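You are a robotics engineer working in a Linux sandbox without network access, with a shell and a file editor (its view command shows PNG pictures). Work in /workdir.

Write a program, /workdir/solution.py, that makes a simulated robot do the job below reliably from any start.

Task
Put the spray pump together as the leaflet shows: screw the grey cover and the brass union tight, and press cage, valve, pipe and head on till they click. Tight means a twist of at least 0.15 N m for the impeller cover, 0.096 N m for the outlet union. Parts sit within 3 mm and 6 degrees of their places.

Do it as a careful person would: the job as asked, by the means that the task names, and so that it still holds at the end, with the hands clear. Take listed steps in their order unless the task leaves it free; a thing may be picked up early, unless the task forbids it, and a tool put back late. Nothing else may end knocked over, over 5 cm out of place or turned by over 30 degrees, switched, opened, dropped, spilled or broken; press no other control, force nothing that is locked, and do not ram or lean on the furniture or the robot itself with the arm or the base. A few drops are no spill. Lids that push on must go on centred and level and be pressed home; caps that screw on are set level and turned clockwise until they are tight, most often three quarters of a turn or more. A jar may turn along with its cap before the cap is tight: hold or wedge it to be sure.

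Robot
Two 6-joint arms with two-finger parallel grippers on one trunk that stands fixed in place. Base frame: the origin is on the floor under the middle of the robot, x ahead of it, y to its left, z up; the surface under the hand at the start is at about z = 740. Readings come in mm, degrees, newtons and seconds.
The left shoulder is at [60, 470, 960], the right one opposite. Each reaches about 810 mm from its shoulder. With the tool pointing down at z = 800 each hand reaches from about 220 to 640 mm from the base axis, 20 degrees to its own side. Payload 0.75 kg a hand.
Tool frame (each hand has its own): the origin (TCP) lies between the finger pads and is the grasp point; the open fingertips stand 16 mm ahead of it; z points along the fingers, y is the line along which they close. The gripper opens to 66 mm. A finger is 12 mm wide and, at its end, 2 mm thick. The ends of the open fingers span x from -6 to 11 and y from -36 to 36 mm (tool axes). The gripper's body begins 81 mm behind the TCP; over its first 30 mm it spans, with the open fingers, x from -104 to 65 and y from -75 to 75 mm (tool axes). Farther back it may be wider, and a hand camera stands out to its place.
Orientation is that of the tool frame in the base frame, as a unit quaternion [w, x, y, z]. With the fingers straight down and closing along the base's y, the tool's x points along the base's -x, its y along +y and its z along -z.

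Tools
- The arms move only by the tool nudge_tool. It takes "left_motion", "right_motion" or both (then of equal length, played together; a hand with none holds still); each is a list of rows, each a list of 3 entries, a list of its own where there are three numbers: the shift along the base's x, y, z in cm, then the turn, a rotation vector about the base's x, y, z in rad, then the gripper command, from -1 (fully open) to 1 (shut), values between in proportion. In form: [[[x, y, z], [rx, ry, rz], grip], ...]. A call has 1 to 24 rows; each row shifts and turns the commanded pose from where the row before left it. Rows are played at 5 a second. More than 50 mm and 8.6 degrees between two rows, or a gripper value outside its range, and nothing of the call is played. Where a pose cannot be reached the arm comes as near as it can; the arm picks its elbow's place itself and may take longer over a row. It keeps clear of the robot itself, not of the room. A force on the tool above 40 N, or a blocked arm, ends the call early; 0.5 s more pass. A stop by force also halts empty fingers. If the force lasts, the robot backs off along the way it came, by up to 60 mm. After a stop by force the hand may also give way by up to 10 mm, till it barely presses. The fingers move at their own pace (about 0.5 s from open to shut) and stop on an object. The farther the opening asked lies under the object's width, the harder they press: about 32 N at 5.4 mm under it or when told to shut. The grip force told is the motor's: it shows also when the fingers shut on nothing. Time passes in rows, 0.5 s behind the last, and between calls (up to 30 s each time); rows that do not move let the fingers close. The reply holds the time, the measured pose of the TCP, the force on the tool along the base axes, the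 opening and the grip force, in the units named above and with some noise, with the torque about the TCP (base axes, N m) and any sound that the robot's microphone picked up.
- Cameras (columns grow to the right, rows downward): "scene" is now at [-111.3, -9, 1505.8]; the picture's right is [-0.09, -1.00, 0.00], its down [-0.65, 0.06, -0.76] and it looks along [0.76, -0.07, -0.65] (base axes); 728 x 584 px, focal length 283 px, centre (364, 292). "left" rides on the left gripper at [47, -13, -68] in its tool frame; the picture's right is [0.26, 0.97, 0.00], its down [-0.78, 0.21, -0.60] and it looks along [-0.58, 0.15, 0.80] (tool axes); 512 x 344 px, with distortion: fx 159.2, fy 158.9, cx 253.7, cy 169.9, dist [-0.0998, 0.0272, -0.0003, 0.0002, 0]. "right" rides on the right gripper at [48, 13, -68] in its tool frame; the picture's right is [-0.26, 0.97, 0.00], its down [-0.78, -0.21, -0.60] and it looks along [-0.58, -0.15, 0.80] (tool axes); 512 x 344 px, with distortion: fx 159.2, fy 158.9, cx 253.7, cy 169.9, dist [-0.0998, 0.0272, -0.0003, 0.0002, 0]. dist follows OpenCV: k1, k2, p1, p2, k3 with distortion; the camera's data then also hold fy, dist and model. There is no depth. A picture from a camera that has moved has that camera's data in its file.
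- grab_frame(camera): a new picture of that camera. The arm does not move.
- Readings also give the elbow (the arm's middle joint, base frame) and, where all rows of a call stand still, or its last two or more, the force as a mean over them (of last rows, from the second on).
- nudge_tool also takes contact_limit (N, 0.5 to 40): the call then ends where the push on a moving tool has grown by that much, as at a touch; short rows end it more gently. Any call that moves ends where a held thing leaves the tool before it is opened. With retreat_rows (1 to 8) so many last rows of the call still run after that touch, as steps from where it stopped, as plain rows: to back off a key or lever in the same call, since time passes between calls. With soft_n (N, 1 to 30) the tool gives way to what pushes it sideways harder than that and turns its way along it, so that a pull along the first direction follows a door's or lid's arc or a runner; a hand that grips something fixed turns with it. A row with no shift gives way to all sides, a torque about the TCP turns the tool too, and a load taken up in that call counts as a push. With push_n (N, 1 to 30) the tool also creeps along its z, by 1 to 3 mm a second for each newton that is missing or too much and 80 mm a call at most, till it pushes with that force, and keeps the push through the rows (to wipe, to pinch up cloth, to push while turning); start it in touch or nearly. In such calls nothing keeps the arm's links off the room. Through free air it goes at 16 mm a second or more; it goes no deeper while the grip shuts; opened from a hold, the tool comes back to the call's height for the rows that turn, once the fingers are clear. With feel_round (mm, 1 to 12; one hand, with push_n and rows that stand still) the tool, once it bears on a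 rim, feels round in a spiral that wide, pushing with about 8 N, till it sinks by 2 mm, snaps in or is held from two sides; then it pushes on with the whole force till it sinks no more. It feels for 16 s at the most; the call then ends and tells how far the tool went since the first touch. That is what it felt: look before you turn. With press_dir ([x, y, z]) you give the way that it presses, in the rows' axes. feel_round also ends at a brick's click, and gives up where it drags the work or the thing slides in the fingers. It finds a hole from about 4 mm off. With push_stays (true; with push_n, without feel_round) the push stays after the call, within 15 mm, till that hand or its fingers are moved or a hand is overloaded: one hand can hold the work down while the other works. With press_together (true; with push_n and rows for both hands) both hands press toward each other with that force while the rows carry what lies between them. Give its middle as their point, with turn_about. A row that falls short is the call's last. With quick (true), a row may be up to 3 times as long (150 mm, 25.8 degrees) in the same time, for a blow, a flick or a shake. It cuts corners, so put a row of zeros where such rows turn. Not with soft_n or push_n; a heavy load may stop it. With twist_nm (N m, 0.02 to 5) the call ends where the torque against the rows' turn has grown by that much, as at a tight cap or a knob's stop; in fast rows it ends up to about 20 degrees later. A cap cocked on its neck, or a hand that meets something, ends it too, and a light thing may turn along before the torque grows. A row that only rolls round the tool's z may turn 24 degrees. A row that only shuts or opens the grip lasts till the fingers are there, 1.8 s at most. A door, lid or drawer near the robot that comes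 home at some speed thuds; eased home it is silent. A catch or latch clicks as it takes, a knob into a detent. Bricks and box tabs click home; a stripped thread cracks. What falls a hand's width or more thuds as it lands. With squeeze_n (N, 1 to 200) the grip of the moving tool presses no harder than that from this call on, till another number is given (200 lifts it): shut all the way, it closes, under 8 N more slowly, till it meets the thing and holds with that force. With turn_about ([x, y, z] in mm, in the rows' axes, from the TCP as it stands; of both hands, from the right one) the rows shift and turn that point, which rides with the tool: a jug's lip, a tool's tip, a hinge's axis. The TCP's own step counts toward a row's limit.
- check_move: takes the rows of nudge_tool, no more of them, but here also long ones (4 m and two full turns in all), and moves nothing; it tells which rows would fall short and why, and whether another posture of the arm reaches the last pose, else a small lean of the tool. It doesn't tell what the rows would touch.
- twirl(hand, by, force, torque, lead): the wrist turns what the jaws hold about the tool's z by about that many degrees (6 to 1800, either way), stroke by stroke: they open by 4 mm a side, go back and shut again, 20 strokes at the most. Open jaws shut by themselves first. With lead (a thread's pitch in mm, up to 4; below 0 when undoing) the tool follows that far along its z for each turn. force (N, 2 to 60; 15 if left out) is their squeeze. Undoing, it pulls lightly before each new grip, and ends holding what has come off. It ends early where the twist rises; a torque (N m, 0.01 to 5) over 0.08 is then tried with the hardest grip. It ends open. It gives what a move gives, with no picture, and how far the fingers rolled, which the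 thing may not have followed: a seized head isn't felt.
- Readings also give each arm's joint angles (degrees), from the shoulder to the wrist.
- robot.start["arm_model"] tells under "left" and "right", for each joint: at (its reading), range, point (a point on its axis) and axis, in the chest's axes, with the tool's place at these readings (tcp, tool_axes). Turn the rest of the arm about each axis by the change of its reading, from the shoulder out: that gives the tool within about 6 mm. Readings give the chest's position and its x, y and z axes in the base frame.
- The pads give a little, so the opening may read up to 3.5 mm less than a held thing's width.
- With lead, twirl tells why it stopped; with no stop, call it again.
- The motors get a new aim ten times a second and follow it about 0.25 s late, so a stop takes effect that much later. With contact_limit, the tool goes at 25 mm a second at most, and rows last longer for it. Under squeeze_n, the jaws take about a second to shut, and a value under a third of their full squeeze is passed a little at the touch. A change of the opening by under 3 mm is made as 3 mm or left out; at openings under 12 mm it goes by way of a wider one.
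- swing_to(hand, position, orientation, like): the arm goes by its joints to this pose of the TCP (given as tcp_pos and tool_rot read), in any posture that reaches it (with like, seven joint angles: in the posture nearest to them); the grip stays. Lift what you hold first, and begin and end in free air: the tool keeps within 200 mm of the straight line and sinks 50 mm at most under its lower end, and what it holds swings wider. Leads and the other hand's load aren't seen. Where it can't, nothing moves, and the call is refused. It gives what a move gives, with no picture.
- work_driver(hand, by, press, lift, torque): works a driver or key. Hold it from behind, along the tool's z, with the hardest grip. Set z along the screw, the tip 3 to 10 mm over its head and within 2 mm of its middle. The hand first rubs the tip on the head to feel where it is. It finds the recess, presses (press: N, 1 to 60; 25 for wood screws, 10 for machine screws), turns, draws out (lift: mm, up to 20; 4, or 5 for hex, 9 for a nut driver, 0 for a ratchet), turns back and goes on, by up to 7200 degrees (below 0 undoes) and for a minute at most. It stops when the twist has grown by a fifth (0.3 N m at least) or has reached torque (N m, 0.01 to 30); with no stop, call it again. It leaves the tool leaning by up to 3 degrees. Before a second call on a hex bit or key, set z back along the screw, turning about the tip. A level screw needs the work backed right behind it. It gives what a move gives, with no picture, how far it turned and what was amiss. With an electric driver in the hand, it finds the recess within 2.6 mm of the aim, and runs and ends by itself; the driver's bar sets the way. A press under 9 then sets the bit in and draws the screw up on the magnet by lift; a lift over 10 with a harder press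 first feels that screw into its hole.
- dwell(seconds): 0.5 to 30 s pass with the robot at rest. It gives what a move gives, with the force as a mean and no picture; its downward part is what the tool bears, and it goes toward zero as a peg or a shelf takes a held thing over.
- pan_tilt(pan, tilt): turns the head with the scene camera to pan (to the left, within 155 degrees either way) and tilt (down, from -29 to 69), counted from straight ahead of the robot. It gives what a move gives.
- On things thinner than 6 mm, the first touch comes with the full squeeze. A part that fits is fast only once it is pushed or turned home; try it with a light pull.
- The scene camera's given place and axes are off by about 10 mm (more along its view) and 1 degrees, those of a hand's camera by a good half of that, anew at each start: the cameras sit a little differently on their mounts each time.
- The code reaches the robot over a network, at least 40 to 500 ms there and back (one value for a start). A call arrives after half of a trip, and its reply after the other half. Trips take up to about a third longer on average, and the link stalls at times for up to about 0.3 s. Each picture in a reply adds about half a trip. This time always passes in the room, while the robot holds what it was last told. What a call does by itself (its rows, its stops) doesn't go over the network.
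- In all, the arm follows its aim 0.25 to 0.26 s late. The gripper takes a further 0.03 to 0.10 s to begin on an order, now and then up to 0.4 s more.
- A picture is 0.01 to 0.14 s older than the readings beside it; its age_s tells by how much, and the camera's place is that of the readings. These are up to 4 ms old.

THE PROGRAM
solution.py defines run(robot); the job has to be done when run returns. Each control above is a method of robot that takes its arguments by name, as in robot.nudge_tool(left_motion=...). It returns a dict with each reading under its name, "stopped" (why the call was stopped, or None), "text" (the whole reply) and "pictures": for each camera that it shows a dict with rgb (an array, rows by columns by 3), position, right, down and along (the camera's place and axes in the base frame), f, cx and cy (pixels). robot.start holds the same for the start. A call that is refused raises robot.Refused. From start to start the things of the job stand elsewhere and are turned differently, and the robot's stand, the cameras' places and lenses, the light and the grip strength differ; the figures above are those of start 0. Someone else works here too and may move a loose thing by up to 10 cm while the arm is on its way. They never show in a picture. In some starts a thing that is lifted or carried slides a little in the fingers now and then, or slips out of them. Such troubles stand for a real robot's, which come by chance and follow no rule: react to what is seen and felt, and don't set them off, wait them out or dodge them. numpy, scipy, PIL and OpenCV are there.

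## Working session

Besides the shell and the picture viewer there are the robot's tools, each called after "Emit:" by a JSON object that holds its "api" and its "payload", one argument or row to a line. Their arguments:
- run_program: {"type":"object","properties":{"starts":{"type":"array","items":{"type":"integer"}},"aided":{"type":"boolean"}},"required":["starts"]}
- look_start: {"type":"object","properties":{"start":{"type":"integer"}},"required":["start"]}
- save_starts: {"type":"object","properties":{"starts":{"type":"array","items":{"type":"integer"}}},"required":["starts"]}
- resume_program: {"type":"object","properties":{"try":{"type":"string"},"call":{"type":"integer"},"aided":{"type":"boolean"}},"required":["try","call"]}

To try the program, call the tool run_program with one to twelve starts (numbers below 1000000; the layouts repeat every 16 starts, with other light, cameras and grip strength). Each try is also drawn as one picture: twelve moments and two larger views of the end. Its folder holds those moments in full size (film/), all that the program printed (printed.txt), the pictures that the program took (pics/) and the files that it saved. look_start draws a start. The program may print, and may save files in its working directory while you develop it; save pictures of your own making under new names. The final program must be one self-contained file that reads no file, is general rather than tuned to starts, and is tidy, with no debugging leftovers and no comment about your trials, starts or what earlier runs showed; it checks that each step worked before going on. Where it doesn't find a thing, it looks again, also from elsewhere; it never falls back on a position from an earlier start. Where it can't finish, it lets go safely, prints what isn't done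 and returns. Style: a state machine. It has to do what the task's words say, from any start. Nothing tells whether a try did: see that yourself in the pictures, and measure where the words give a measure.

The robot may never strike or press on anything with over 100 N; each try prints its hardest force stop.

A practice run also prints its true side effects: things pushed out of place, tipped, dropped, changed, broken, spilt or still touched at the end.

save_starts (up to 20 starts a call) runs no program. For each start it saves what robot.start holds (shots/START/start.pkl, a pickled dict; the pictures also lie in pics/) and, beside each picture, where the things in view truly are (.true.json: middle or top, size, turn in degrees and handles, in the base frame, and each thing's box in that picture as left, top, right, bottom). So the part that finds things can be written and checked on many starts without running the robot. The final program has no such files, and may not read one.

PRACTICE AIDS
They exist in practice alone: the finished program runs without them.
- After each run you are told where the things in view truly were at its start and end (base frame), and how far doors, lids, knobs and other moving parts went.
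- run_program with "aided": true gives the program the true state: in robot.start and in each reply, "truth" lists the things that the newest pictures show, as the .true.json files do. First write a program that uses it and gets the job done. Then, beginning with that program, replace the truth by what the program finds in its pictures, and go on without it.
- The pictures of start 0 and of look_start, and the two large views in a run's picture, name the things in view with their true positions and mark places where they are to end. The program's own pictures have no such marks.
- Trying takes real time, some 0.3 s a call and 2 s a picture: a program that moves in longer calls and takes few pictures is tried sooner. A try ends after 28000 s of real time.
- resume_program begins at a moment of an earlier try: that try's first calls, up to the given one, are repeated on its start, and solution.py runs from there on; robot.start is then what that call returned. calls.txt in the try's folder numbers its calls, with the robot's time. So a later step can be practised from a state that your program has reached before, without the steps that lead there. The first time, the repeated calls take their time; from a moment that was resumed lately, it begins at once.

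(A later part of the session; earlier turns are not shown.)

```bash
cd /workdir && cat src/f_plan.py src/h_job.py
```

```text
# ------------------------------------------------------------------ the pump as the leaflet shows it

# Where a part is taken, and its width there. The rubber seal stays round if it is taken by its wall, at that radius,
# and foam if the fingers only close to a set opening. Heavy parts lie deeper in the fingers. Some grips only serve to
# turn a part over. The body is taken by its neck, or by the cover once that is on.
Grip = namedtuple("Grip", "height width x wall opening depth seats", defaults=[0.0, 0.0, 0.0, 0.0, True])
GRIPS = {"body": [Grip(60.5, 38.4, x=NECK), Grip(63.5, 52.2, x=NECK)],
         "impeller": [Grip(43, 8.4), Grip(10, 15.4, seats=False)],
         "seal": [Grip(4.8, 5.6, wall=22.6)],
         "cover": [Grip(28, 17.4), Grip(6, 52.2, seats=False)],
         "blue ring": [Grip(8.5, 41.4, opening=38.2)],
         "white ring": [Grip(7.5, 42, opening=38.5)],
         "cage": [Grip(22, 49.6)],
         "union": [Grip(16, 25, depth=3)],
         "valve": [Grip(20, 21.2)],
         "pipe": [Grip(44, 17)],
         "head": [Grip(25.5, 37.8), Grip(8, 15.6, seats=False)]}

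# The steps in their order. A part goes on the body's axis at x, led by the part that it is "on". Its foot enters its
# seat at one height, stops by itself at the next and is home at the last. Fingertips can press on its shoulder.
Seat = namedtuple("Seat", "x on entry stop home fixing shoulder")
Shoulder = namedtuple("Shoulder", "height opening")
SEATS = {"impeller": Seat(NECK, "body", 38.5, 16, 16, None, Shoulder(31, 15)),
         "seal": Seat(NECK, "body", 62.7, 52.2, 52.2, None, Shoulder(3, 44)),
         "cover": Seat(NECK, "body", 62.7, 60, 55.5, "screw", None),
         "blue ring": Seat(NECK, "cover", 95, 68, 68, None, Shoulder(13, 27)),
         "white ring": Seat(NECK, "cover", 95, 81.5, 81.5, None, Shoulder(11.3, 27)),
         "cage": Seat(NECK, "cover", 93, 69, 68, "click", Shoulder(31, 20)),
         "union": Seat(OUTLET, "body", 55, 53, 47, "screw", None),
         "valve": Seat(OUTLET, "union", 81, 78, 69, "click", Shoulder(28.4, 13)),
         "pipe": Seat(OUTLET, "valve", 109, 98, 97, "click", Shoulder(56, 12)),
         "head": Seat(OUTLET, "pipe", 165, 163, 153, "click", Shoulder(30, 16))}

# Where the fingertips go to turn a part, its width there, its turn till it is home, the push (N) that keeps the body
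# from turning along, and the twist (N m) to end with, which leaves a margin for the wrist's own friction.
Thread = namedtuple("Thread", "height width turn push twist")
THREADS = {"cover": Thread(3.5, 52.2, 725, 15, 0.42), "union": Thread(13.5, 25, 1075, 10, 0.3)}

# For setting a part down to take it anew: the tilt at which it is let go and the one at which it then rests.
LANDINGS = {"impeller": [(74, 74)], "seal": [(0, 0), (45, 0)], "cover": [(0, 0), (45, 0), (122, 122)],
            "blue ring": [(0, 0), (45, 0)], "white ring": [(0, 0), (45, 0)], "cage": [(0, 0), (25, 0), (90, 90)],
            "union": [(90, 90)], "valve": [(0, 0), (12, 0), (90, 90)], "pipe": [(90, 90)], "head": [(0, 0), (65, 62), (84, 62)]}

# Places for the body's neck, first the one where both arms reach the pump well, and the body's heading there.
BENCHES, BENCH_HEADING = [np.array([x, y, TABLE]) for x, y in ((305, 22), (310, -75), (310, 110), (385, -60), (385, 100))], -85


# ------------------------------------------------------------------ planning

PAD = np.array([3.0, 0.0, 12.0])
SIGHT = unit([-0.3, 0.0, 1.0])
CLEARANCE, RELEASE = 16.0, 9.0
TOOL_TURNS = [(slant, tool_axes(spin, slant)) for slant in range(-170, 190, 10) for spin in range(0, 360, 15)]
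FINE_TURNS = [(slant, tool_axes(spin, slant)) for slant in range(-176, 184, 4) for spin in range(0, 360, 8)]

# A way to take a part: the slant is the tool's angle to the part's axis. Unless it is direct, the part is set down again.
Hold = namedtuple("Hold", "cost arm grip slant tool direct", defaults=[True])
Setting = namedtuple("Setting", "cost tool")
NO_SETTING = Setting(math.inf, None)


def cheapest(options):
    return sorted(options, key=lambda option: option[0])


def grip_point(arm, grip):
    """Where the axis of a held part passes the pads, in the tool's frame. The seal lies to the camera's side."""
    return PAD + [0, arm.sign * grip.wall, -grip.depth]


def about_pad(R):
    """A turn of the tool about the middle of its pads."""
    return pose(R, PAD - R @ PAD)


def wide_open(grip):
    return min(grip.width + CLEARANCE, 3 * grip.width, FULL_GAP)


class Planner:
    """Chooses poses and ways that the arms can reach without touching anything."""

    def __init__(self, world):
        self.world = world

    def obstacles(self, arm, *but):
        carried = (arm, self.world.held(arm) or arm)
        return [part for part in self.world.known() if part.holder not in carried and part not in but]

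    def room(self, points, parts, floor=TABLE):
        """The least distance of points from the table, the wall, the robot's base plate and the given parts."""
        least = min((points[:, 2] - floor).min(), (points[:, 1] + 590).min(),
                    np.maximum(points[:, 0] - 186, points[:, 2] - 835).min())
        for part in parts:
            if np.linalg.norm(points - part.middle, axis=1).min() < part.height / 2 + (95 if part.name == "body" else 50):
                least = min(least, part.distance(points, part.pose))
        return min(least, Solid.HALO - 1)

    def hand_room(self, T, gap, parts, floor=TABLE):
        """The room that the fingers and, with a wider margin, the hand's body have at a pose."""
        fingers, body = hand_points(round(min(gap, FULL_GAP)))
        return min(self.room(apply(T, fingers), parts, floor), self.room(apply(T, body), parts, floor) - 6)

    def strain(self, arm, T):
        """How ill a tool pose suits the arm: infinite beyond its reach, and high where the leaflet may stand."""
        q = arm.joints_for(T, margin=3)
        if q is None:
            return math.inf
        near_limit = np.maximum(0, 15 - np.minimum(q - JOINT_LOW, JOINT_HIGH - q)).sum()
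        too_far = (apply(T, hand_points(FULL_GAP)[1]) @ [1, 0, -0.36]).max() + 0.36 * TABLE - 680
        return (max(0, 70 - q[2]) ** 2 / 100 + near_limit / 3 + abs(q[3]) / 60 + abs(q[5]) / 120 + max(0, 30 - q[4]) / 4
                + max(0, too_far) / 2)

    def way(self, arm, T):
        """Joint angles along a way to a pose, over whatever stands between."""
        goal, load, parts = arm.joints_for(T, margin=-2), self.world.held(arm), self.obstacles(arm)
        if goal is None:
            raise Trouble("a pose is out of reach")
        points = np.vstack([*hand_points(round(max(arm.gap, arm.opening))), *([apply(load.local, load.rims)] if load else [])])

        def room_at(q):
            return self.room(apply(arm.forward(q), points), parts, TABLE + 25)

        def raised(q, by):
            above = arm.joints_for(shifted(arm.forward(q), by * UP))
            return q - [0, by / 9, 0, 0, 0, 0] if above is None else above

        at_ends, ways = [room_at(arm.q), room_at(goal)], []
        for first, last in ((0, 0), (40, 0), (0, 40), (40, 40), (90, 40), (40, 90), (90, 90), (150, 150), (220, 220)):
            corners = [arm.q, raised(arm.q, first), raised(goal, last), goal]
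            path = [q for a, b in zip(corners, corners[1:]) if norm(b - a) > 0.01 for q in arm.joint_path(b, a)] or [goal]
            wanted = np.minimum(20, np.minimum(at_ends[0] - 1 + 4 * np.arange(len(path)), at_ends[1] - 1 + 4 * np.arange(len(path))[::-1]))
            ways.append(((wanted - [room_at(q) for q in path]).max(), path))
            if ways[-1][0] <= 0:
                break
        return cheapest(ways)[0][1]

    def views(self, arm, target, distance, count, slope=0, across=(0, 0, 0)):
        """Tool poses, with their costs, from which the hand camera has a point in clear sight from sides that differ.

        Views are preferred that slope so far from the vertical, and that look across the given direction.
        """
        found, chosen = [], []
        usual = list(itertools.product((-40, 0, 40), (-15, 0, 15, 30, 45), (-70, 0, 70)))
        awkward = list(itertools.product((-80, -40, 0, 40, 80), (-45, -30, -15, 0, 15), (-150, -110, 0, 110, 150)))
        for index, (turn, lean, roll) in enumerate(usual + awkward):
            if index == len(usual) and len(found) >= 2 * count:
                break
            R = tool_axes(arm.bearing(target) + turn, lean, roll)
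            T = pose(R, target - R @ (SIGHT * distance + arm.mount[:3, 3]))
            cost = self.strain(arm, T) + abs(angle_between(R @ SIGHT, -UP) - slope) / 15 + 40 * (R @ SIGHT @ across) ** 2
            if cost < math.inf and self.hand_room(T, FULL_GAP, self.obstacles(arm), TABLE + 25) > 12:
                found.append(Setting(cost, T))
        for _ in range(min(count, len(found))):
            chosen.append(min(found, key=lambda view: view.cost + sum(
                max(0, 40 - angle_between(view.tool[:3, :3] @ SIGHT, other.tool[:3, :3] @ SIGHT)) / 5 for other in chosen)))
        return chosen

    def holds(self, arm, part, at, failed=(), turns=TOOL_TURNS):
        """The best way to take a part that is at a pose, for each grip and slant. Ways that failed are shunned."""
        tilt, others, best = angle_between(at[:3, 2], UP), self.obstacles(arm, part), {}
        frame = at[:3, :3] if part.name == "body" else turn_onto(UP, at[:3, 2]) @ rot_z(heading_of(at[:3, 2]) if tilt > 5 else 0)
        floor = min(apply(at, part.rims)[:, 2].min(), BOARD)
        grips = [GRIPS["body"][self.world.parts["cover"].done]] if part.name == "body" else GRIPS[part.name]
        for grip, (index, (slant, R)) in itertools.product(grips, enumerate(turns)):
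            R, key = frame @ R, (grip, index if part.name == "body" else slant)
            T = pose(R, apply(at, [grip.x, 0, grip.height]) - R @ grip_point(arm, grip))
            if grip.wall and at[2, 3] > BOARD + 6:
                # With the outer finger lower, the inner one scrapes over the peg and does not ride up over the seal.
                T = T @ about_pad(from_rotvec([-0.21 * arm.sign, 0, 0]))
                R = T[:3, :3]
            if abs(R[2, 1]) > 0.52 or R[2, 2] > -0.35 or (grip.wall and abs(slant) > 50):
                continue
            fingers = hand_points(round(grip.width) + 2)[0]
            sunk = max(0, floor + 1 - apply(T, fingers)[:, 2].min())
            T = shifted(T, sunk * UP)
            before = shifted(T, 22 * unit(UP - R[:, 2]))
            cost = max(self.strain(arm, T), self.strain(arm, shifted(T, 35 * UP))) + sunk
            cost += 12 * abs(R[2, 1]) + 60 * max(0, abs(R[2, 1]) - 0.35, R[2, 2] + 0.45)
            cost += sum(8 * math.exp(-np.degrees(norm(to_rotvec(R @ U[:3, :3].T))) / 40) for U in failed)
            if part.name == "body":
                cost += 6 * abs(R[:, 0] @ at[:3, 0]) + (slant / 11) ** 2
            if grip.wall:
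                cost += 0.7 * abs(slant) + (tilt > 9) * (apply(at, part.rims)[:, 2].max() - apply(T, PAD)[2])
            if sunk > 5 or cost >= best.get(key, NO_SETTING).cost or part.distance(apply(T, fingers), at) < 0:
                continue
            room = min(self.hand_room(U, wide_open(grip), others, floor - 8) for U in (T, before))
            cost += max(0, 8 - room) + 3 * max(0, -room) + max(0, BOSS + 7 - apply(T, hand_points(FULL_GAP)[1])[:, 2].min()) / 2
            if room > -4 and self.hand_room(T, grip.width, [], floor) > 0 and cost < best.get(key, NO_SETTING).cost:
                best[key] = Hold(cost, arm, grip, slant, T)
        return list(best.values())

    def setting(self, arm, part, local, width, at):
        """The best tool pose that brings a part, held at local, to a pose; a round part may be spun about its axis."""
        options, best, others = [], NO_SETTING, self.obstacles(arm, part)
        for spin in (0,) if part.name == "body" else range(0, 360, 10):
            T = at @ pose(rot_z(spin)) @ inverse(local)
            if T[2, 2] < -0.2:
                options.append(Setting(max(self.strain(arm, T), self.strain(arm, shifted(T, 45 * UP))), T))
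        for cost, T in cheapest(options):
            if cost >= best.cost:
                break
            room = self.hand_room(T, width + RELEASE, others, TABLE - 1)
            if room > 0 and cost + max(0, 4 - room) < best.cost:
                best = Setting(cost + max(0, 4 - room), T)
        return best

    def seating(self, arm, part, local, grip):
        """The best tool pose for letting a part go at its seat. One that is not fixed may drop the last bit."""
        seat, best, width = SEATS[part.name], NO_SETTING, grip.width
        if grip.wall:
            return self.setting(arm, part, local, width, pose(p=self.world.body.point(seat.entry + 6, seat.x)))
        for drop in (0,) if seat.fixing else (1, 4, 7, 11, 15):
            height = (seat.stop if seat.fixing == "screw" else seat.home) + drop
            if drop / 2 < best.cost and height < seat.entry - 1:
                cost, T = self.setting(arm, part, local, width, pose(p=self.world.body.point(height, seat.x)))
                best = cheapest([best, Setting(cost + drop / 2, T)])[0]
        return best

    def peep(self, arm, T, point):
        """A tool pose near the given one from which the held part and the fingers do not hide a point."""
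        ray = unit(PAD - arm.mount[:3, 3])
        clear = T[:3, :3] @ unit(np.cross([0, 1, 0], ray))
        for lift in (0, 15, 30):
            lacking = 26 - (point - apply(T, PAD) - lift * UP) @ clear
            U = shifted(T, lift * UP - unit(clear * [1, 1, 0]) * np.clip(lacking, 0, 45))
            if self.strain(arm, U) < math.inf and self.hand_room(U, arm.gap, self.obstacles(arm)) > 10:
                return U
        return T

    def spare_spot(self, arm, part):
        """A free place on the table that an arm reaches well."""
        others = self.obstacles(arm, part)
        spots = [np.array([x, -arm.sign * y, TABLE]) for x in (330, 360, 390) for y in range(150, 400, 30)]
        return min(spots, key=lambda spot: norm(spot[:2] - [380, -arm.sign * 220]) + sum(
            3 * max(0, (150 if other.name == "body" else 100) - norm((other.middle - spot)[:2])) for other in others))

    def bench(self):
        """Where the body's neck belongs: clear of loose parts, and well away from one that could not be taken beside it."""
        body = self.world.body
        loose = [part for part in self.world.known() if part.found and part.holder is None and part is not body]

        def cost(spot):
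            middle, is_new = spot + rot_z(BENCH_HEADING)[:, 0] * -NECK, norm(spot - body.point(0, NECK)) > 35
            ranges = [150 if any(norm(part.middle - place) < 25 for place in part.dead_ends) else 90 * is_new for part in loose]
            return norm(spot - BENCHES[0]) + 4 * sum(max(0, far - norm((part.middle - middle)[:2])) for part, far in zip(loose, ranges))

        return min(BENCHES, key=cost)
< truncated lines 251-255 >
...)]
            return [Setting(abs(off) / 4 + 15 * (abs(off) > 20), pose(R, bench - R[:, 0] * NECK)) for off, R in turns]
        spot, found = self.spare_spot(arm, part), []

        def lying(tilt, heading):
            R = rot_z(heading) @ rot_y(tilt)
            return pose(R, spot - R[:, 2] * [1, 1, 0] * part.height / 2 - UP * (part.rims @ R[2]).min())

        for tilt, rest in LANDINGS[part.name]:
            for heading in range(0, 360, 30) if tilt else (0,):
                onward = [hold.cost + self.slant_cost(part, hold) for hold in self.holds(arm, part, lying(rest, heading))]
                found.append(Setting(12 + min(onward, default=math.inf) + abs(tilt - rest) / 5, lying(tilt, heading)))
        return found

    @staticmethod
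    def slant_cost(part, hold):
        """A slanted tool sees the seat less well, and presses less well."""
        if abs(hold.slant) > 70 or not hold.grip.seats:
            return math.inf
        presses = SEATS[part.name].fixing == "click"
        return (hold.slant / (12 if hold.slant > 0 else 14)) ** 2 + presses * max(0, abs(hold.slant) - 30) * 0.7

    def choose(self, part, failed):
        """How to take a part: so that it can go to its seat, or else so that it can be set down more handily."""
        for turns in (TOOL_TURNS, FINE_TURNS):
            holds = cheapest(hold for arm in self.world.arms for hold in self.holds(arm, part, part.pose, failed, turns))
            if len(holds) > 2:
                break
        best = Hold(math.inf, None, None, None, None)
        for hold in [] if part.name == "body" else cheapest(hold._replace(cost=hold.cost + self.slant_cost(part, hold)) for hold in holds):
            if hold.cost < best.cost:
                cost = hold.cost + self.seating(hold.arm, part, inverse(hold.tool) @ part.pose, hold.grip).cost
                best = cheapest([best, hold._replace(cost=cost)])[0]
        for arm in self.world.arms:
            own = [hold for hold in holds if hold.arm is arm]
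            for onward, at in cheapest(self.landings(arm, part)) if own and own[0].cost + 14 < best.cost else ():
                for hold in itertools.takewhile(lambda hold: hold.cost + onward < best.cost, own):
                    cost = hold.cost + onward + self.setting(arm, part, inverse(hold.tool) @ part.pose, hold.grip.width, at).cost
                    best = cheapest([best, hold._replace(cost=cost, direct=False)])[0]
        if best.arm is None:
            part.dead_ends.append(part.middle)
            raise Trouble("there is no way to take it")
        return best

    def laying(self, arm, part, width):
        """The best tool pose for setting the held part down; failing that, it keeps its attitude."""
        spot, best = self.spare_spot(arm, part), NO_SETTING
        for onward, at in cheapest(self.landings(arm, part)):
            if onward < best.cost:
                cost, T = self.setting(arm, part, part.local, width, at)
                best = cheapest([best, Setting(onward + cost, T)])[0]
        if best.tool is None:
            turn = rot_z(arm.bearing(spot) - arm.bearing(part.middle))
            return pose(turn, spot - turn @ part.middle) @ arm.pose
        return best.tool

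    def from_above(self, arm, part, point, gap):
        """The best turn of a tool that points straight down at a point, with one finger on a tilted part's high side."""
        options = [pose(tool_axes(heading), point + TIPS * UP) for heading in range(0, 360, 15)]
        others = self.obstacles(arm, part)
        return min(options, key=lambda T: self.strain(arm, T) + max(0, 8 - self.hand_room(T, gap, others))
                   + 40 * abs(T[:3, 0] @ part.axis))[:3, :3]


# ------------------------------------------------------------------ the job

SURVEY = [(560, -280), (560, -80), (560, 100), (560, 270)]
OUTSKIRTS = [(x, y) for x in (250, 440, 650) for y in (-450, -270, -90, 90, 270, 420)]
FIRM_PUSHES = (6, 10, 14, 18, 22, 26, 30, 34, 37)
MOST_ROUNDS, MOST_BODY_MOVES, MOST_SECONDS = 24, 9, 8000


class Job:
    """The state machine. Each state is a method that returns the next state, or None at the end."""

    def __init__(self, robot):
        self.robot, self.hands = robot, Hands(robot)
        self.world, self.plan, self.body = self.hands.world, self.hands.plan, self.hands.body
        self.steps = [self.body] + [self.world.parts[name] for name in SEATS]
        self.part, self.hold, self.failed_holds = self.body, None, []
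        self.rounds = self.pushes = self.turned = self.body_moves = 0

    def run(self):
        state = self.prepare
        while state is not None:
            try:
                state = state()
            except (Trouble, self.robot.Refused, ValueError, cv2.error) as trouble:
                print(f"{self.part.name}: {trouble}")
                self.rounds += 1
                state = None if state == self.finish else self.finish if self.rounds > MOST_ROUNDS + 3 else self.recover
        left = [part.name for part in self.steps[1:] if not part.done]
        print("Not done: " + ", ".join(left) if left else "The pump is put together.")

    def prepare(self):
        """Parks the arms and finds how their cameras sit."""
        for arm in self.world.arms:
            arm.relax()
            self.hands.park(arm)
            sightings = 0
            for opening in (66, 42, 54, 30):
                if sightings < 2:
                    arm.open_to(opening, rows=3)
                    sightings += self.world.see_fingers(arm)
        return self.survey

    def survey(self):
        """Looks over the table for all the parts."""
        for x, y in SURVEY:
            for arm in self.hands.scan(np.array([x, y, BOARD]), 235, 2):
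                self.hands.look(arm, hunt=True)
        return self.next_step

    def next_step(self):
        self.part = next((part for part in self.steps if not part.done), None)
        if self.part is None:
            self.part = self.body
            return self.finish
        self.failed_holds, self.rounds, self.pushes, self.turned = [], 0, 0, 0
        return self.locate if self.part is self.body else self.check_base

    def locate(self):
        """Finds the part afresh: where it was left or last seen, where it was glimpsed, and then all over the table."""
        part = self.part
        self.rounds += 1
        if self.rounds > MOST_ROUNDS or self.world.arms[0].readings["time"] > MOST_SECONDS:
            return self.finish
        if part.holder is self.body:
            self.expect_at_seat(part)
            if self.hands.inspect(part):
                return self.assess
            self.world.forget(part)
            raise Trouble("it is not to be seen at its seat")
        is_loaded = any(other.holder is part for other in self.steps)
        if is_loaded and part.found and self.hands.confirm(part) or self.search(part):
            if part.name == "union":
                self.hands.tell_attitude(part)
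            return self.assess
        if part is self.body or part.local is None or self.hands.standing(part)[0] > 40:
            return self.finish
        self.expect_at_seat(part)
        return self.accept if part.fastened else self.locate

    def search(self, part):
        """Follows each lead to a part with close views. Wide views give new leads, the nearest places first."""
        last = np.array([*SURVEY[1], BOARD]) if part.local is None else part.middle
        leads, followed = [] if part.local is None else [last], []
        for count, place in enumerate([last[:2], *sorted(SURVEY + OUTSKIRTS, key=lambda place: norm(last[:2] - place)), None]):
            for lead in leads:
                if part.found or all(norm(lead - other) > 30 for other in followed):
                    followed.append(lead)
                    self.world.forget(part)
                    if self.hands.find(part, np.minimum(lead, [9e9, 9e9, TABLE + 30]), 230 if part is self.body else 165, 3):
                        return True
            for other in self.world.known() if count == 1 else ():
                if other.holder is None and other is not self.body:
                    self.world.forget(other)
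            if place is not None:
                self.hands.find(part, np.array([*place, BOARD]), 235, 2)
            guesses = sorted(part.guesses, key=lambda guess: -guess.merit)[:2]
            leads = [part.middle] if part.found else [apply(guess.pose, UP * part.height / 2) for guess in guesses]
        return False

    def body_needs_moving(self):
        """Whether the body stands badly for the arms, while it can be taken without harm to what is on it."""
        parts, turn = self.world.parts, wrap(heading_of(self.body.pose[:3, 0]) - BENCH_HEADING)
        astray = norm(self.body.point(0, NECK) - self.plan.bench()) > 35 or abs(turn) > 32
        unsettled = any(part.holder is self.body and not part.done for part in parts.values())
        return astray and not unsettled and not parts["pipe"].done and self.body_moves < MOST_BODY_MOVES

    def assess(self):
        """Decides from the part's place what it still needs."""
        part = self.part
        if part is self.body:
            return self.fetch if self.body_needs_moving() else self.accept
        seat = SEATS[part.name]
        off, height = self.hands.standing(part)
        if off > (9 if part.fastened else 4.5) or part.tilt > 14 or not seat.home - 6 < height < seat.entry + 2:
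            part.fastened = False
            return self.fetch
        if part.holder is None:
            self.world.hand_over(part, self.body)
        leeway = 6 if part.fastened or self.pushes else 4.5 if seat.on == "body" else 2.5
        if (part.fastened or seat.fixing is None) and height < seat.home + leeway:
            return self.accept
        if seat.fixing == "screw":
            return self.screw
        return self.push if self.pushes < 2 else self.fetch

    def accept(self):
        part = self.part
        part.done = True
        if part is not self.body:
            seat = SEATS[part.name]
            spread = doubt([0.5, 0.5, 0.7], 1.0 if seat.fixing == "click" else 0.4)
            self.world.put(part, self.body.pose @ pose(p=[seat.x, 0, seat.home]), spread, self.body)
        return self.next_step

    def fetch(self):
        """Takes the part and lifts it clear."""
        part, self.pushes, self.turned = self.part, 0, 0
        self.body_moves += part is self.body
        self.world.hand_over(part, None)
        self.hold = hold = self.plan.choose(part, self.failed_holds)
        self.failed_holds.append(hold.tool[:3, :3])
        self.hands.take(part, hold)
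        self.hands.withdraw(hold.arm, 55 if part is self.body else 40, back=0)
        self.hands.check_hold(hold.arm, hold.grip)
        self.failed_holds.pop()
        return self.insert if hold.direct else self.set_down

    def set_down(self):
        self.hands.set_down(self.hold.arm, self.hold.grip)
        return self.locate

    def insert(self):
        """Brings the part into its seat. One that clicks is pressed home before it is let go."""
        part, arm, seat = self.part, self.hold.arm, SEATS[self.part.name]
        arm.clicked = False
        self.hands.insert(arm, self.hold.grip)
        if seat.fixing:
            self.hands.press(arm, part.middle, FIRM_PUSHES if seat.fixing == "click" else (6,), seat.stop - seat.home + 3)
            self.world.loosen(self.body, [1.5, 1.5, 0], 1.5)
        part.fastened = seat.fixing == "click" and arm.clicked
        self.hands.let_go(arm, self.body)
        return self.locate

    def expect_at_seat(self, part):
        seat = SEATS[part.name]
        height = seat.home if part.fastened else seat.stop
        self.world.put(part, pose(p=self.hands.station(part) + height * UP), doubt([1, 1, 2.5], 3), self.body)

    def screw(self):
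        """Screws the part down. It is tight if the twist comes at the thread's end; sooner, it is cocked."""
        part, thread = self.part, THREADS[self.part.name]
        turned, twist = self.hands.screw(part, max(300, thread.turn + 600 - self.turned))
        self.turned += turned
        print(f"{part.name}: turned by {self.turned:.0f} degrees to a twist of {twist:.2f} N m")
        part.fastened = twist >= thread.twist and self.turned > thread.turn / 2
        if part.name == "union" and twist < thread.twist / 2:
            print("union: its thread does not take, so it is the wrong way round")
            self.world.rethink(part, part.pose @ END_FOR_END)
            return self.fetch
        return self.locate if part.fastened else self.unscrew

    def unscrew(self):
        self.hands.screw(self.part, -min(self.turned, THREADS[self.part.name].turn) - 120)
        return self.fetch

    def push(self):
        """Presses on a part that stands too high or has not clicked."""
        clicks = SEATS[self.part.name].fixing == "click"
        self.pushes += 1
        if self.hands.push_down(self.part, FIRM_PUSHES + (44,) * (self.pushes - 1) if clicks else (4, 7)) and clicks:
            self.part.fastened = True
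        return self.locate

    def recover(self):
        """Frees the hands after trouble: a part that is still held is set down."""
        part = self.part
        for arm in self.world.arms:
            is_shut = part.holder is arm or arm.opening == 0
            if part.holder is arm:
                self.failed_holds.append(self.hold.tool[:3, :3])
                try:
                    self.hands.withdraw(arm, 35, back=0)
                    self.hands.check_hold(arm, self.hold.grip)
                    self.hands.set_down(arm, self.hold.grip)
                except Trouble:
                    self.world.forget(part)
                    if part is not self.body and self.hands.standing(part)[0] < 40:
                        self.expect_at_seat(part)
            if arm in self.hands.busy and arm.pose[2, 3] < TABLE + 200:
                if is_shut:
                    arm.open_to(max(arm.opening, arm.gap + RELEASE))
                self.hands.withdraw(arm)
        self.hands.last_seen = []
        return self.locate if part is self.body else self.check_base

    def check_base(self):
        """Makes sure of the body's place and, after trouble, that the part on which the next one goes is still there."""
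        if not (self.body in self.hands.last_seen or self.hands.confirm(self.body) or self.search(self.body)):
            return self.finish
        leader = self.world.parts[SEATS[self.part.name].on]
        self.body.done = not self.body_needs_moving()
        if self.rounds and leader.name in ("valve", "pipe") and not self.hands.inspect(leader):
            leader.done = False
        return self.locate if leader.done and self.body.done else self.next_step

    def finish(self):
        for arm in self.world.arms:
            if self.world.held(arm) is not None:
                self.hands.let_go(arm)
            self.hands.park(arm)


def run(robot):
    Job(robot).run()
```

```bash
cd /workdir && cat src/a_base.py | tail -60; cat src/b_arm.py src/c_shapes.py
```

```text
def from_rotvec(v):
    return cv2.Rodrigues(np.array(v, float))[0]


def to_rotvec(R):
    return Rotation.from_matrix(R).as_rotvec()


def pose(R=np.eye(3), p=(0, 0, 0)):
    T = np.eye(4)
    T[:3, :3], T[:3, 3] = R, p
    return T


def inverse(T):
    return pose(T[:3, :3].T, -T[:3, :3].T @ T[:3, 3])


def apply(T, points):
    return np.asarray(points, float) @ T[:3, :3].T + T[:3, 3]


def shifted(T, by):
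    return pose(T[:3, :3], T[:3, 3] + by)


def from_twist(x):
    """The pose of a shift (mm) and a rotation vector (rad)."""
    return pose(from_rotvec(x[3:]), x[:3])


def to_twist(T):
    return np.r_[T[:3, 3], to_rotvec(T[:3, :3])]


def angle_between(a, b):
    return math.degrees(math.acos(np.clip(unit(a) @ unit(b), -1, 1)))


def heading_of(v):
    return math.degrees(math.atan2(v[1], v[0]))


def wrap(angle):
    return (angle + 180) % 360 - 180


def turn_onto(a, b):
    """The least rotation that takes direction a to direction b."""
    axis = np.cross(a, b)
    if norm(axis) < 1e-9:
        axis = np.cross(a, [0.6, 0.8, 0.1])
    return from_rotvec(unit(axis) * math.radians(angle_between(a, b)))


def tool_axes(heading, lean=0.0, roll=0.0):
    """Fingers down, leaning towards the heading; without roll the hand camera is behind them."""
    return rot_z(heading) @ rot_y(180 - lean) @ rot_z(roll)


# ------------------------------------------------------------------ arms

UPPER_ARM, FOREARM, HAND, ELBOW_CRANK = 305.9, 300.0, 199.7, 11.31
JOINT_LOW = np.array([-170, -60, 20, -165, 8, -170.0])
JOINT_HIGH = np.array([170, 70.5, 165, 165, 122, 170.0])
JOINT_STIFFNESS = np.array([2.6, 5.0, 2.8, 1.0, 0.9, 1.0])
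JOINT_SLACK = np.array([0.25, 0.6, 0.4, 0.15, 0.12, 0.2])
WORKING_POSTURE = np.array([0, 25, 85, 0, 70, 0.0])
FULL_GAP, TIPS, REACH = 66.0, 16.6, 735.0
CAMERA_PLACE = np.array([47.5, 12.7, -67.8])
CAMERA_AXES = np.array([[-0.256, 0.9667, 0.0], [-0.7754, -0.205, -0.5972], [-0.5773, -0.153, 0.802]]).T


class Trouble(Exception):
    """A step did not go as it should; the state machine decides what follows."""


class Arm:
    """One arm. Its joints read a little wrong (offset) and trail their aim by friction (slack)."""

    def __init__(self, robot, side, readings):
        self.robot, self.side, self.readings = robot, side, readings
        self.sign = 1 if side == "right" else -1
        self.shoulder = np.array(robot.start["arm_model"][side]["point"][1]) + robot.start["chest position"]
        mirror = np.diag([1, self.sign, 1])
        axes = Rotation.from_matrix(mirror @ CAMERA_AXES @ np.diag([self.sign, 1, 1])).as_matrix()
        self.mount, self.offset = pose(axes, mirror @ CAMERA_PLACE), np.zeros(6)
        self.way, self.clicked = np.ones(6), False
        self.update(readings)
        self.told_mount = pose(axes, apply(inverse(self.pose), robot.start["pictures"][side]["position"]))
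        self.command, self.droop = self.q_read, np.zeros(6)
        self.opening = FULL_GAP

    # kinematics

    def chain(self, q):
        """The elbow's place, the forearm's frame at the wrist and the tool's pose."""
        base = rot_z(q[0])
        elbow = self.shoulder + (base @ rot_y(q[1] + ELBOW_CRANK))[:, 2] * UPPER_ARM
        fore = base @ rot_y(q[1] + q[2])
        wrist = elbow + fore[:, 2] * FOREARM
        R = fore @ rot_z(q[3]) @ rot_y(q[4]) @ rot_z(q[5])
        return elbow, pose(fore, wrist), pose(R, wrist + R[:, 2] * HAND)

    def forward(self, q):
        return self.chain(q)[2]

    def solve(self, T):
        """The joint angles for a tool pose, or None beyond the arm's length."""
        w = T[:3, 3] - T[:3, 2] * HAND - self.shoulder
        d = norm(w)
        if not 60 < d < UPPER_ARM + FOREARM - 0.01:
            return None
        bend = math.degrees(math.acos((d * d - UPPER_ARM ** 2 - FOREARM ** 2) / (2 * UPPER_ARM * FOREARM)))
        rise = math.degrees(math.acos(w[2] / d) - math.acos((d * d + UPPER_ARM ** 2 - FOREARM ** 2) / (2 * d * UPPER_ARM)))
        M = (rot_z(heading_of(w)) @ rot_y(rise + bend)).T @ T[:3, :3]
        return np.array([heading_of(w), rise - ELBOW_CRANK, bend + ELBOW_CRANK, heading_of(M[:, 2]),
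                         angle_between(M[:, 2], UP), heading_of([-M[2, 0], M[2, 1]])])

    def joints_for(self, T, margin=0.0):
        """The joint angles for a tool pose if they lie within the joints' ranges, else None."""
        q = self.solve(T)
        if q is not None and (JOINT_LOW + margin <= q - self.offset).all() and (q - self.offset <= JOINT_HIGH - margin).all():
            return q
        return None

    def jacobian(self, q):
        """Tool shift (m) and turn (rad) for each radian of each joint, in the base frame."""
        T = self.forward(q)
        columns = []
        for step in np.eye(6) * 0.01:
            U = self.forward(q + step)
            columns.append(np.r_[(U[:3, 3] - T[:3, 3]) / 1000, to_rotvec(U[:3, :3] @ T[:3, :3].T)])
        return np.array(columns).T / math.radians(0.01)

    def bearing(self, p):
        return heading_of(np.asarray(p)[:2] - self.shoulder[:2])

    # readings

    def read(self, name):
        return self.readings[f"{self.side}_{name}"]

    def listen(self, reply):
        self.clicked |= re.search(r"heard:.*(snap|click)", reply["text"]) is not None

    def update(self, reply):
        self.readings.update(reply)
        self.listen(reply)
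        w, x, y, z = self.read("tool_rot")
        self.q_read = np.delete(self.read("joint angles"), 2) * [self.sign, 1, 1, self.sign, 1, self.sign]
        self.note(pose(Rotation.from_quat([x, y, z, w]).as_matrix(), self.read("tcp_pos")))

    def note(self, T):
        """A tool pose that was read tells the joints more finely than their own readings do."""
        q = self.solve(T)
        if q is not None and np.abs(q - self.q_read).max() < 5:
            self.q_read = q

    @property
    def q(self):
        return self.q_read + self.offset

    @property
    def pose(self):
        return self.forward(self.q)

    @property
    def camera(self):
        return self.pose @ self.mount

    @property
    def lead(self):
        return self.command - self.droop - self.q_read

    @lead.setter
    def lead(self, lead):
        self.droop = self.command - self.q_read - lead

    @property
    def gap(self):
        return self.read("finger_gap")

    @property
    def push(self):
        return self.read("wrist_force")[2]

    # motion

    def play(self, aims, **options):
        """Sends joint aims as rows and returns why they were stopped, if they were."""
        for first in range(0, len(aims), 24):
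            commands = [self.command] + [q - self.offset + self.droop for q in aims[first:first + 24]]
            poses = [self.forward(q) for q in commands]
            grip = 1 - 2 * self.opening / FULL_GAP
            rows = [[((b[:3, 3] - a[:3, 3]) / 10).tolist(), to_rotvec(b[:3, :3] @ a[:3, :3].T).tolist(), grip]
                    for a, b in zip(poses, poses[1:])]
            reply = self.robot.nudge_tool(**{f"{self.side}_motion": rows}, **options)
            self.update(reply)
            self.command = commands[-1]
            if reply["stopped"] or "out of reach" in reply["text"]:
                self.relax()
                return reply["stopped"] or "out of reach"
        return None

    def relax(self):
        """Makes the measured pose the commanded one, so that the command is known again."""
        self.command, self.droop = self.q_read, np.zeros(6)
        T = self.forward(self.command)
        x, y, z, w = Rotation.from_matrix(T[:3, :3]).as_quat()
        self.update(self.robot.swing_to(hand=self.side, position=T[:3, 3].tolist(), orientation=[w, x, y, z],
                                      like=self.read("joint angles")))

    def follow(self, path, rest=1, **options):
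        """Goes through joint angles in free air, each aimed ahead by the slack that friction leaves."""
        if np.abs(self.lead).max() > 3:
            self.relax()
        reached, lead = self.q, self.lead
        way, travel, aims = np.zeros(6), np.zeros(6), []
        for q in path:
            step = np.where(np.abs(q - reached) > 0.15, q - reached, 0)
            travel = np.where(step * way < 0, 0, travel) + np.abs(step)
            way = np.where(step != 0, np.sign(step), way)
            reached = reached + step
            lead = np.where(step != 0, way * JOINT_SLACK, lead)
            aims.append(q + lead)
        stopped = self.play(aims + aims[-1:] * rest, **options)
        self.way = np.where(way == 0, self.way, way)
        if not stopped:
            self.lead = np.where(travel > 1, way * JOINT_SLACK, np.clip(self.lead, -JOINT_SLACK - 0.3, JOINT_SLACK + 0.3))
        return stopped

    def inch(self, T, upright=0.6):
        """A short move. The big joints stick and slip, so they rest where a slight tilt of the tool will do."""
        start, here, lead = self.q, self.pose, self.lead
        weights = np.array([3, 3, upright, 1.5, 1.5, 1.5])
        A = self.jacobian(start) * (weights * np.repeat([math.radians(1000), 1], 3))[:, None]
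        b = np.r_[T[:3, 3] - here[:3, 3], np.degrees(to_rotvec(T[:3, :3] @ here[:3, :3].T))] * weights
        choices = []
        for big in ([], [0], [1], [2], [0, 1], [0, 2], [1, 2], [0, 1, 2]):
            change, used = np.zeros(6), big + [3, 4, 5]
            change[used] = np.linalg.solve(A[:, used].T @ A[:, used] + 0.2 * np.eye(len(used)), A[:, used].T @ b)
            turned = change * self.way < 0
            cost = norm(A @ change - b) ** 2 + sum((1, 1, 2)[j] + (1, 8, 4)[j] * turned[j] for j in big)
            choices.append((cost, change, turned))
        _, change, turned = min(choices, key=lambda choice: choice[0])
        self.way = np.where(turned, -self.way, self.way)
        backlash = np.minimum(np.abs(change[3:]), 0.2)
        lead = np.where(turned, np.r_[self.way[:3] * JOINT_SLACK[:3] * 0.7, lead[3:] + self.way[3:] * backlash], lead)
        rows = max(1, math.ceil(norm(T[:3, 3] - here[:3, 3]) / 2))
        return self.play([start + lead + 0.85 * change * min(1, (k + 1) / rows) for k in range(rows + 1)])

    def line_path(self, T, step=20.0, turn=5.0, start=None):
        start = self.pose if start is None else start
        shift, spin = T[:3, 3] - start[:3, 3], to_rotvec(T[:3, :3] @ start[:3, :3].T)
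        n = max(1, math.ceil(norm(shift) / step), math.ceil(math.degrees(norm(spin)) / turn))
        path = [self.joints_for(pose(from_rotvec(spin * t) @ start[:3, :3], start[:3, 3] + shift * t), margin=-4)
                for t in np.arange(1, n + 1) / n]
        if any(q is None for q in path):
            raise Trouble("a pose is out of reach")
        return path

    def joint_path(self, q, start=None, step=30.0, turn=6.0):
        start = self.q if start is None else start
        probes = [self.forward(start + (q - start) * t) for t in np.linspace(0, 1, 9)]
        moves = np.array([to_twist(inverse(a) @ b) for a, b in zip(probes, probes[1:])])
        rows = max(np.linalg.norm(moves[:, :3], axis=1).max() / step, np.degrees(np.linalg.norm(moves[:, 3:], axis=1).max()) / turn)
        n = max(1, math.ceil(8 * rows))
        return [start + (q - start) * t for t in np.arange(1, n + 1) / n]

    def open_to(self, opening, rows=2, **options):
        self.opening = min(max(opening, 0.0), FULL_GAP)
        return self.play([self.q + self.lead] * rows, **options)

    def roll(self, by, step=22.0, rest=1, **options):
        rows = max(1, math.ceil(abs(by) / step))
        return self.play([self.q + self.lead + [0, 0, 0, 0, 0, by * min(1, (k + 1) / rows)] for k in range(rows + rest)], **options)

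    def ease(self):
        """Takes the push off the joints without moving them."""
        return self.play([self.q + self.lead / 2, self.q, self.q])

    def press(self, force, at, rows=2):
        """Moves the joints' aims until their torques have a point that rides with the tool bear down with this force."""
        wanted = np.r_[force * UP, np.cross(at - self.pose[:3, 3], force * UP) / 1000]
        missing = self.jacobian(self.q).T @ (np.r_[self.read("wrist_force"), self.read("moment")] - wanted)
        change = missing / JOINT_STIFFNESS * [1, 1, 1, 1, 1, 0]
        self.way = np.where(np.abs(change) > 0.2, np.sign(change), self.way)
        return self.play([self.q + self.lead + change * min(1, (k + 1) / rows) for k in range(rows + 2)])


# ------------------------------------------------------------------ shapes

class Solid:
    """An outline of (radius, height) corners, swept round an upright axis or round a rectangle."""

    HALO = 25

    def __init__(self, outline, x=0.0, half=(0.0, 0.0), sharp=True):
        self.outline, self.sharp = np.array(outline, float), sharp
        self.foot, self.half = np.array([x, 0.0, 0.0]), np.array(half, float)
        (_, self.low), (self.radius, self.high) = self.outline.min(0), self.outline.max(0)
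        self.middle = self.foot + UP * (self.low + self.high) / 2
        self.bound = math.hypot(self.radius + norm(half), (self.high - self.low) / 2)
        filled = np.zeros((int((self.high - self.low + 2 * self.HALO) * 4), int((self.radius + self.HALO) * 4)), np.uint8)
        cv2.fillPoly(filled, [np.round((self.outline - [0, self.low - self.HALO]) * 4).astype(np.int32)], 1)
        outside, inside = (cv2.distanceTransform(image, cv2.DIST_L2, 5) for image in (1 - filled, filled))
        self.section = (outside - inside) / 4
        centres, outward = self.ring(16)
        self.rims = np.array([centres + outward * r + UP * z for r, z in self.outline if r > 0])

    def distance(self, points):
        """How far points lie outside the solid, as far as its halo."""
        beyond = np.maximum(np.abs(points[..., :2] - self.foot[:2]) - self.half, 0)
        rows = np.clip((points[..., 2] - self.low + self.HALO) * 4 + 0.5, 0, self.section.shape[0] - 1).astype(int)
        columns = np.minimum(np.hypot(beyond[..., 0], beyond[..., 1]) * 4 + 0.5, self.section.shape[1] - 1).astype(int)
        return self.section[rows, columns]

    def hides(self, points, eye):
        """Which of the points the solid hides from the eye."""
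        rays = unit(eye - points)
        nearest = ((self.middle - points) * rays).sum(1)
        close = (np.linalg.norm(points + rays * nearest[:, None] - self.middle, axis=1) < self.bound) & (nearest > -self.bound)
        steps = np.maximum(nearest[close, None] - self.bound, 0.7) + np.arange(0, 2 * self.bound, 1.2)
        close[close] = (self.distance(points[close, None] + rays[close, None] * steps[..., None]) < -0.4).any(1)
        return close

    def ring(self, count):
        """Centres and outward directions all round the sweep."""
        angles = (np.arange(count) + 0.5) * 2 * np.pi / count
        outward = np.c_[np.cos(angles), np.sin(angles), np.zeros(count)]
        centres = np.sign(outward) * [*self.half, 0]
        if self.half.any():
            along = np.linspace(-0.9, 0.9, 12)[:, None]
            for k, sign in ((0, -1), (0, 1), (1, -1), (1, 1)):
                side = np.eye(3)[k] * sign + 0 * along
                outward = np.vstack([outward, side])
                centres = np.vstack([centres, side * self.half[k] + along * np.eye(3)[1 - k] * self.half[1 - k]])
        return centres + self.foot, outward

    def edges(self, eye):
        """Points, tangents, outward directions and weights of the contours (1) and creases (0.4) that face the eye."""
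        following = np.roll(self.outline, -1, 0)
        runs = unit(following - self.outline)
        normals = np.c_[runs[:, 1], -runs[:, 0]]
        cores = {(i * self.half[0], j * self.half[1], 0) for i in (-1, 1) for j in (-1, 1)}
        found = []
        for k, ((r, z), (r_next, z_next)) in enumerate(zip(self.outline, following)):
            if r == 0:
                continue
            centres, outward = self.ring(16 if r < 8 else 24 if r < 13 else 44)
            points = centres + outward * r + UP * z
            rays = unit(eye - points)
            rays = np.c_[(rays * outward).sum(1), rays[:, 2]]
            before, after = rays @ normals[k - 1], rays @ normals[k]
            bend = runs[k - 1, 0] * runs[k, 1] - runs[k - 1, 1] * runs[k, 0]
            level = max(abs(normals[k - 1, 1]), abs(normals[k, 1])) > 0.95
            crease = (np.minimum(before, after) > 0.15) & (abs(bend) > (0.5 if level else 0.8))
            away = normals[k - 1] + normals[k]
            found.append((points, np.cross(UP, outward), outward * away[0] + UP * away[1],
                          np.where((before * after < 0) & (bend > 0), 1.0, 0.4 * crease)))
            if z_next - z < 2.5 or r_next == 0:
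                continue
            along = np.linspace(0.12, 0.88, max(2, int((z_next - z) / 2.5)))[:, None]
            for core in np.array(list(cores)):
                seen_from = eye - core - self.foot
                cosine = (r - normals[k, 1] / normals[k, 0] * (seen_from[2] - z)) / (norm(seen_from[:2]) + 1e-9)
                for sign in (-1, 1) if abs(cosine) < 1 else ():
                    side = rot_z(heading_of(seen_from) + sign * math.degrees(math.acos(cosine)))[:, 0]
                    run = side * (r_next - r) + UP * (z_next - z)
                    found.append((core + self.foot + side * r + UP * z + along * run, unit(run) + 0 * along,
                                  side + 0 * along, np.full(len(along), float((side * core >= 0).all()))))
        return [np.concatenate(column) for column in zip(*found)]


def turned(*corners, **options):
    """A solid without a bore, from the corners of its side."""
    return Solid([(0, corners[0][1]), *corners, (0, corners[-1][1])], **options)


def tube(bore, radius, low, high, **options):
    return Solid([(bore, low), (radius, low), (radius, high), (bore, high)], **options)


class Finger:
    """The straight edges and the hull of one finger, in the tool's frame."""

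    EDGES = np.array([[(-1.6, 0.09, 16.41), (-26.79, 7.11, -53.28), (-1, -1, 0)],
                      [(7.69, 1.91, 17.66), (17.79, 23.22, -31.63), (1, 1, 0)],
                      [(7.92, 0.19, 16.77), (-1.6, 0.09, 16.41), (0, -1, 1)]])
    BLADE = np.array([(7.9, 0.1, 16.8), (-1.6, 0.1, 16.4), (7.7, 1.9, 17.7), (-1.8, 1.9, 17.3), (17.8, 23.2, -31.6),
                      (15.6, 7.0, -35.1), (-26.8, 7.1, -53.3), (-19.0, 23.2, -31.6), (-26.8, 27.0, -53.3)])
    ROOT = np.array([(x, y, z) for y in (7.5, 29.0) for x, z in ((16, -33), (25, -42), (25, -56), (18, -71), (-22, -71), (-27, -53))])

    def __init__(self, side, gap):
        self.mirror, self.shift = np.array([1, side, 1]), np.array([0, side * gap / 2, 0])
        self.hulls = [hull * self.mirror + self.shift for hull in (self.BLADE, self.ROOT)]
        self.sharp = True

    def edges(self, eye):
        found = []
        for (start, end, outward), count in zip(self.EDGES * self.mirror, (24, 24, 4)):
            along = np.linspace(0.06, 0.94, count)[:, None]
            found.append((self.shift + start + along * (end - start), unit(end - start) + 0 * along, outward + 0 * along, np.ones(count)))
        return [np.concatenate(column) for column in zip(*found)]


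@functools.lru_cache(maxsize=64)
def hand_points(gap):
    """Points all over the hand's surface, in the tool's frame: first those of the fingers, then those of its body."""
    ribs = [(0, 5), (1, 6), (2, 4), (3, 7), (4, 8)]
    along = np.linspace(0, 1, 10)[:, None] ** 1.5
    blade = np.concatenate([Finger.BLADE[a] * (1 - along) + Finger.BLADE[b] * along for a, b in ribs] + [Finger.ROOT])
    fingers = np.concatenate([(blade + [0, gap / 2, 0]) * [1, side, 1] for side in (-1, 1)])
    boxes = [((30, 65), (-34, 34), (-90, -62)), ((-104, -30), (-32, 32), (-125, -85)), ((-30, 30), (-75, 75), (-110, -80))]
    grids = [np.meshgrid(np.linspace(*x, 4), np.linspace(*y, 6), z) for x, y, z in boxes]
    return fingers, np.concatenate([np.stack(grid, -1).reshape(-1, 3) for grid in grids])


NECK, OUTLET = -21.7, 43.4
SHAPES = {
    "body": [tube(16.4, 19.4, 48, 62.5, x=NECK), tube(6.5, 11.8, 6.5, 55, x=OUTLET),
             turned((13.2, 5.1), (13.2, 9), half=(50.6, 22.7)),
             turned((11.2, 6.5), (11.2, 50.9), x=NECK, half=(17.75, 17.75)),
             turned((2, 6.5), (2, 48), x=20, half=(14, 5.2))],
    "impeller": [turned((7.7, 0), (7.7, 24.6)), turned((15.1, 24.4), (15.1, 24.9)),
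                 turned((14, 24.9), (13, 31.8), sharp=False), turned((4.2, 31.8), (4.2, 49.3), (3.7, 50))],
    "seal": [tube(19.9, 25.7, 0.6, 1.9)],
    "cover": [turned((26.2, 0), (26.2, 11.5), (8.7, 11.5), (8.7, 39.4))],
    "blue ring": [tube(9.3, 20.7, 0, 12.9)],
    "white ring": [tube(9.6, 21.0, 0, 11.2)],
    "cage": [Solid([(0, 0), (24.8, 0), (24.8, 30.1), (0, 32)])],
    "union": [turned((5.2, 0), (6.2, 9), (12.5, 9), (12.5, 21.3), (5.8, 21.3), (5.8, 31.2), (5.2, 34))],
    "valve": [Solid([(0, 12), (7.2, 12), (7.2, 0), (10.5, 0), (10.5, 16), (10.6, 16), (10.6, 21.2), (10.5, 28),
                     (5.3, 28), (5.3, 38.4), (4.3, 40), (0, 40)])],
    "pipe": [turned((8.5, 0), (8.5, 56), (4.4, 56), (4.4, 66.2), (3.5, 68))],
    "head": [Solid([(0, 12), (5.8, 12), (5.8, 0), (8.1, 0), (8.1, 21), (18.9, 21), (18.9, 28.7), (13, 30), (0, 30)])],
}

# The middle of the union's collar, and a turn about it.
COLLAR = pose(p=[0, 0, 15.15])
END_FOR_END = COLLAR @ pose(rot_y(180)) @ inverse(COLLAR)

# A part's colour, its log brightness against the wood, the tilts at which it comes to rest, and how much of it shows
# that colour at least while nothing covers it.
Look = namedtuple("Look", "tint shade rests least_share", defaults=[0.35])
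LOOKS = {"body": Look("grey", -1.1, (0,), 0), "impeller": Look("grey", 0.0, (0, 74)), "seal": Look("red", -0.3, (0,)),
         "cover": Look("grey", 0.0, (0, 122)), "blue ring": Look("blue", -0.7, (0,)), "white ring": Look("grey", 0.3, (0,)),
         "cage": Look("grey", -1.0, (0, 90, 180)), "union": Look("yellow", -0.6, (90, 51, 122, 0, 180)), "valve": Look("teal", -0.3, (0, 90)),
         "pipe": Look("grey", 0.1, (0, 90), 0), "head": Look("yellow", -0.1, (0, 62, 180))}
```

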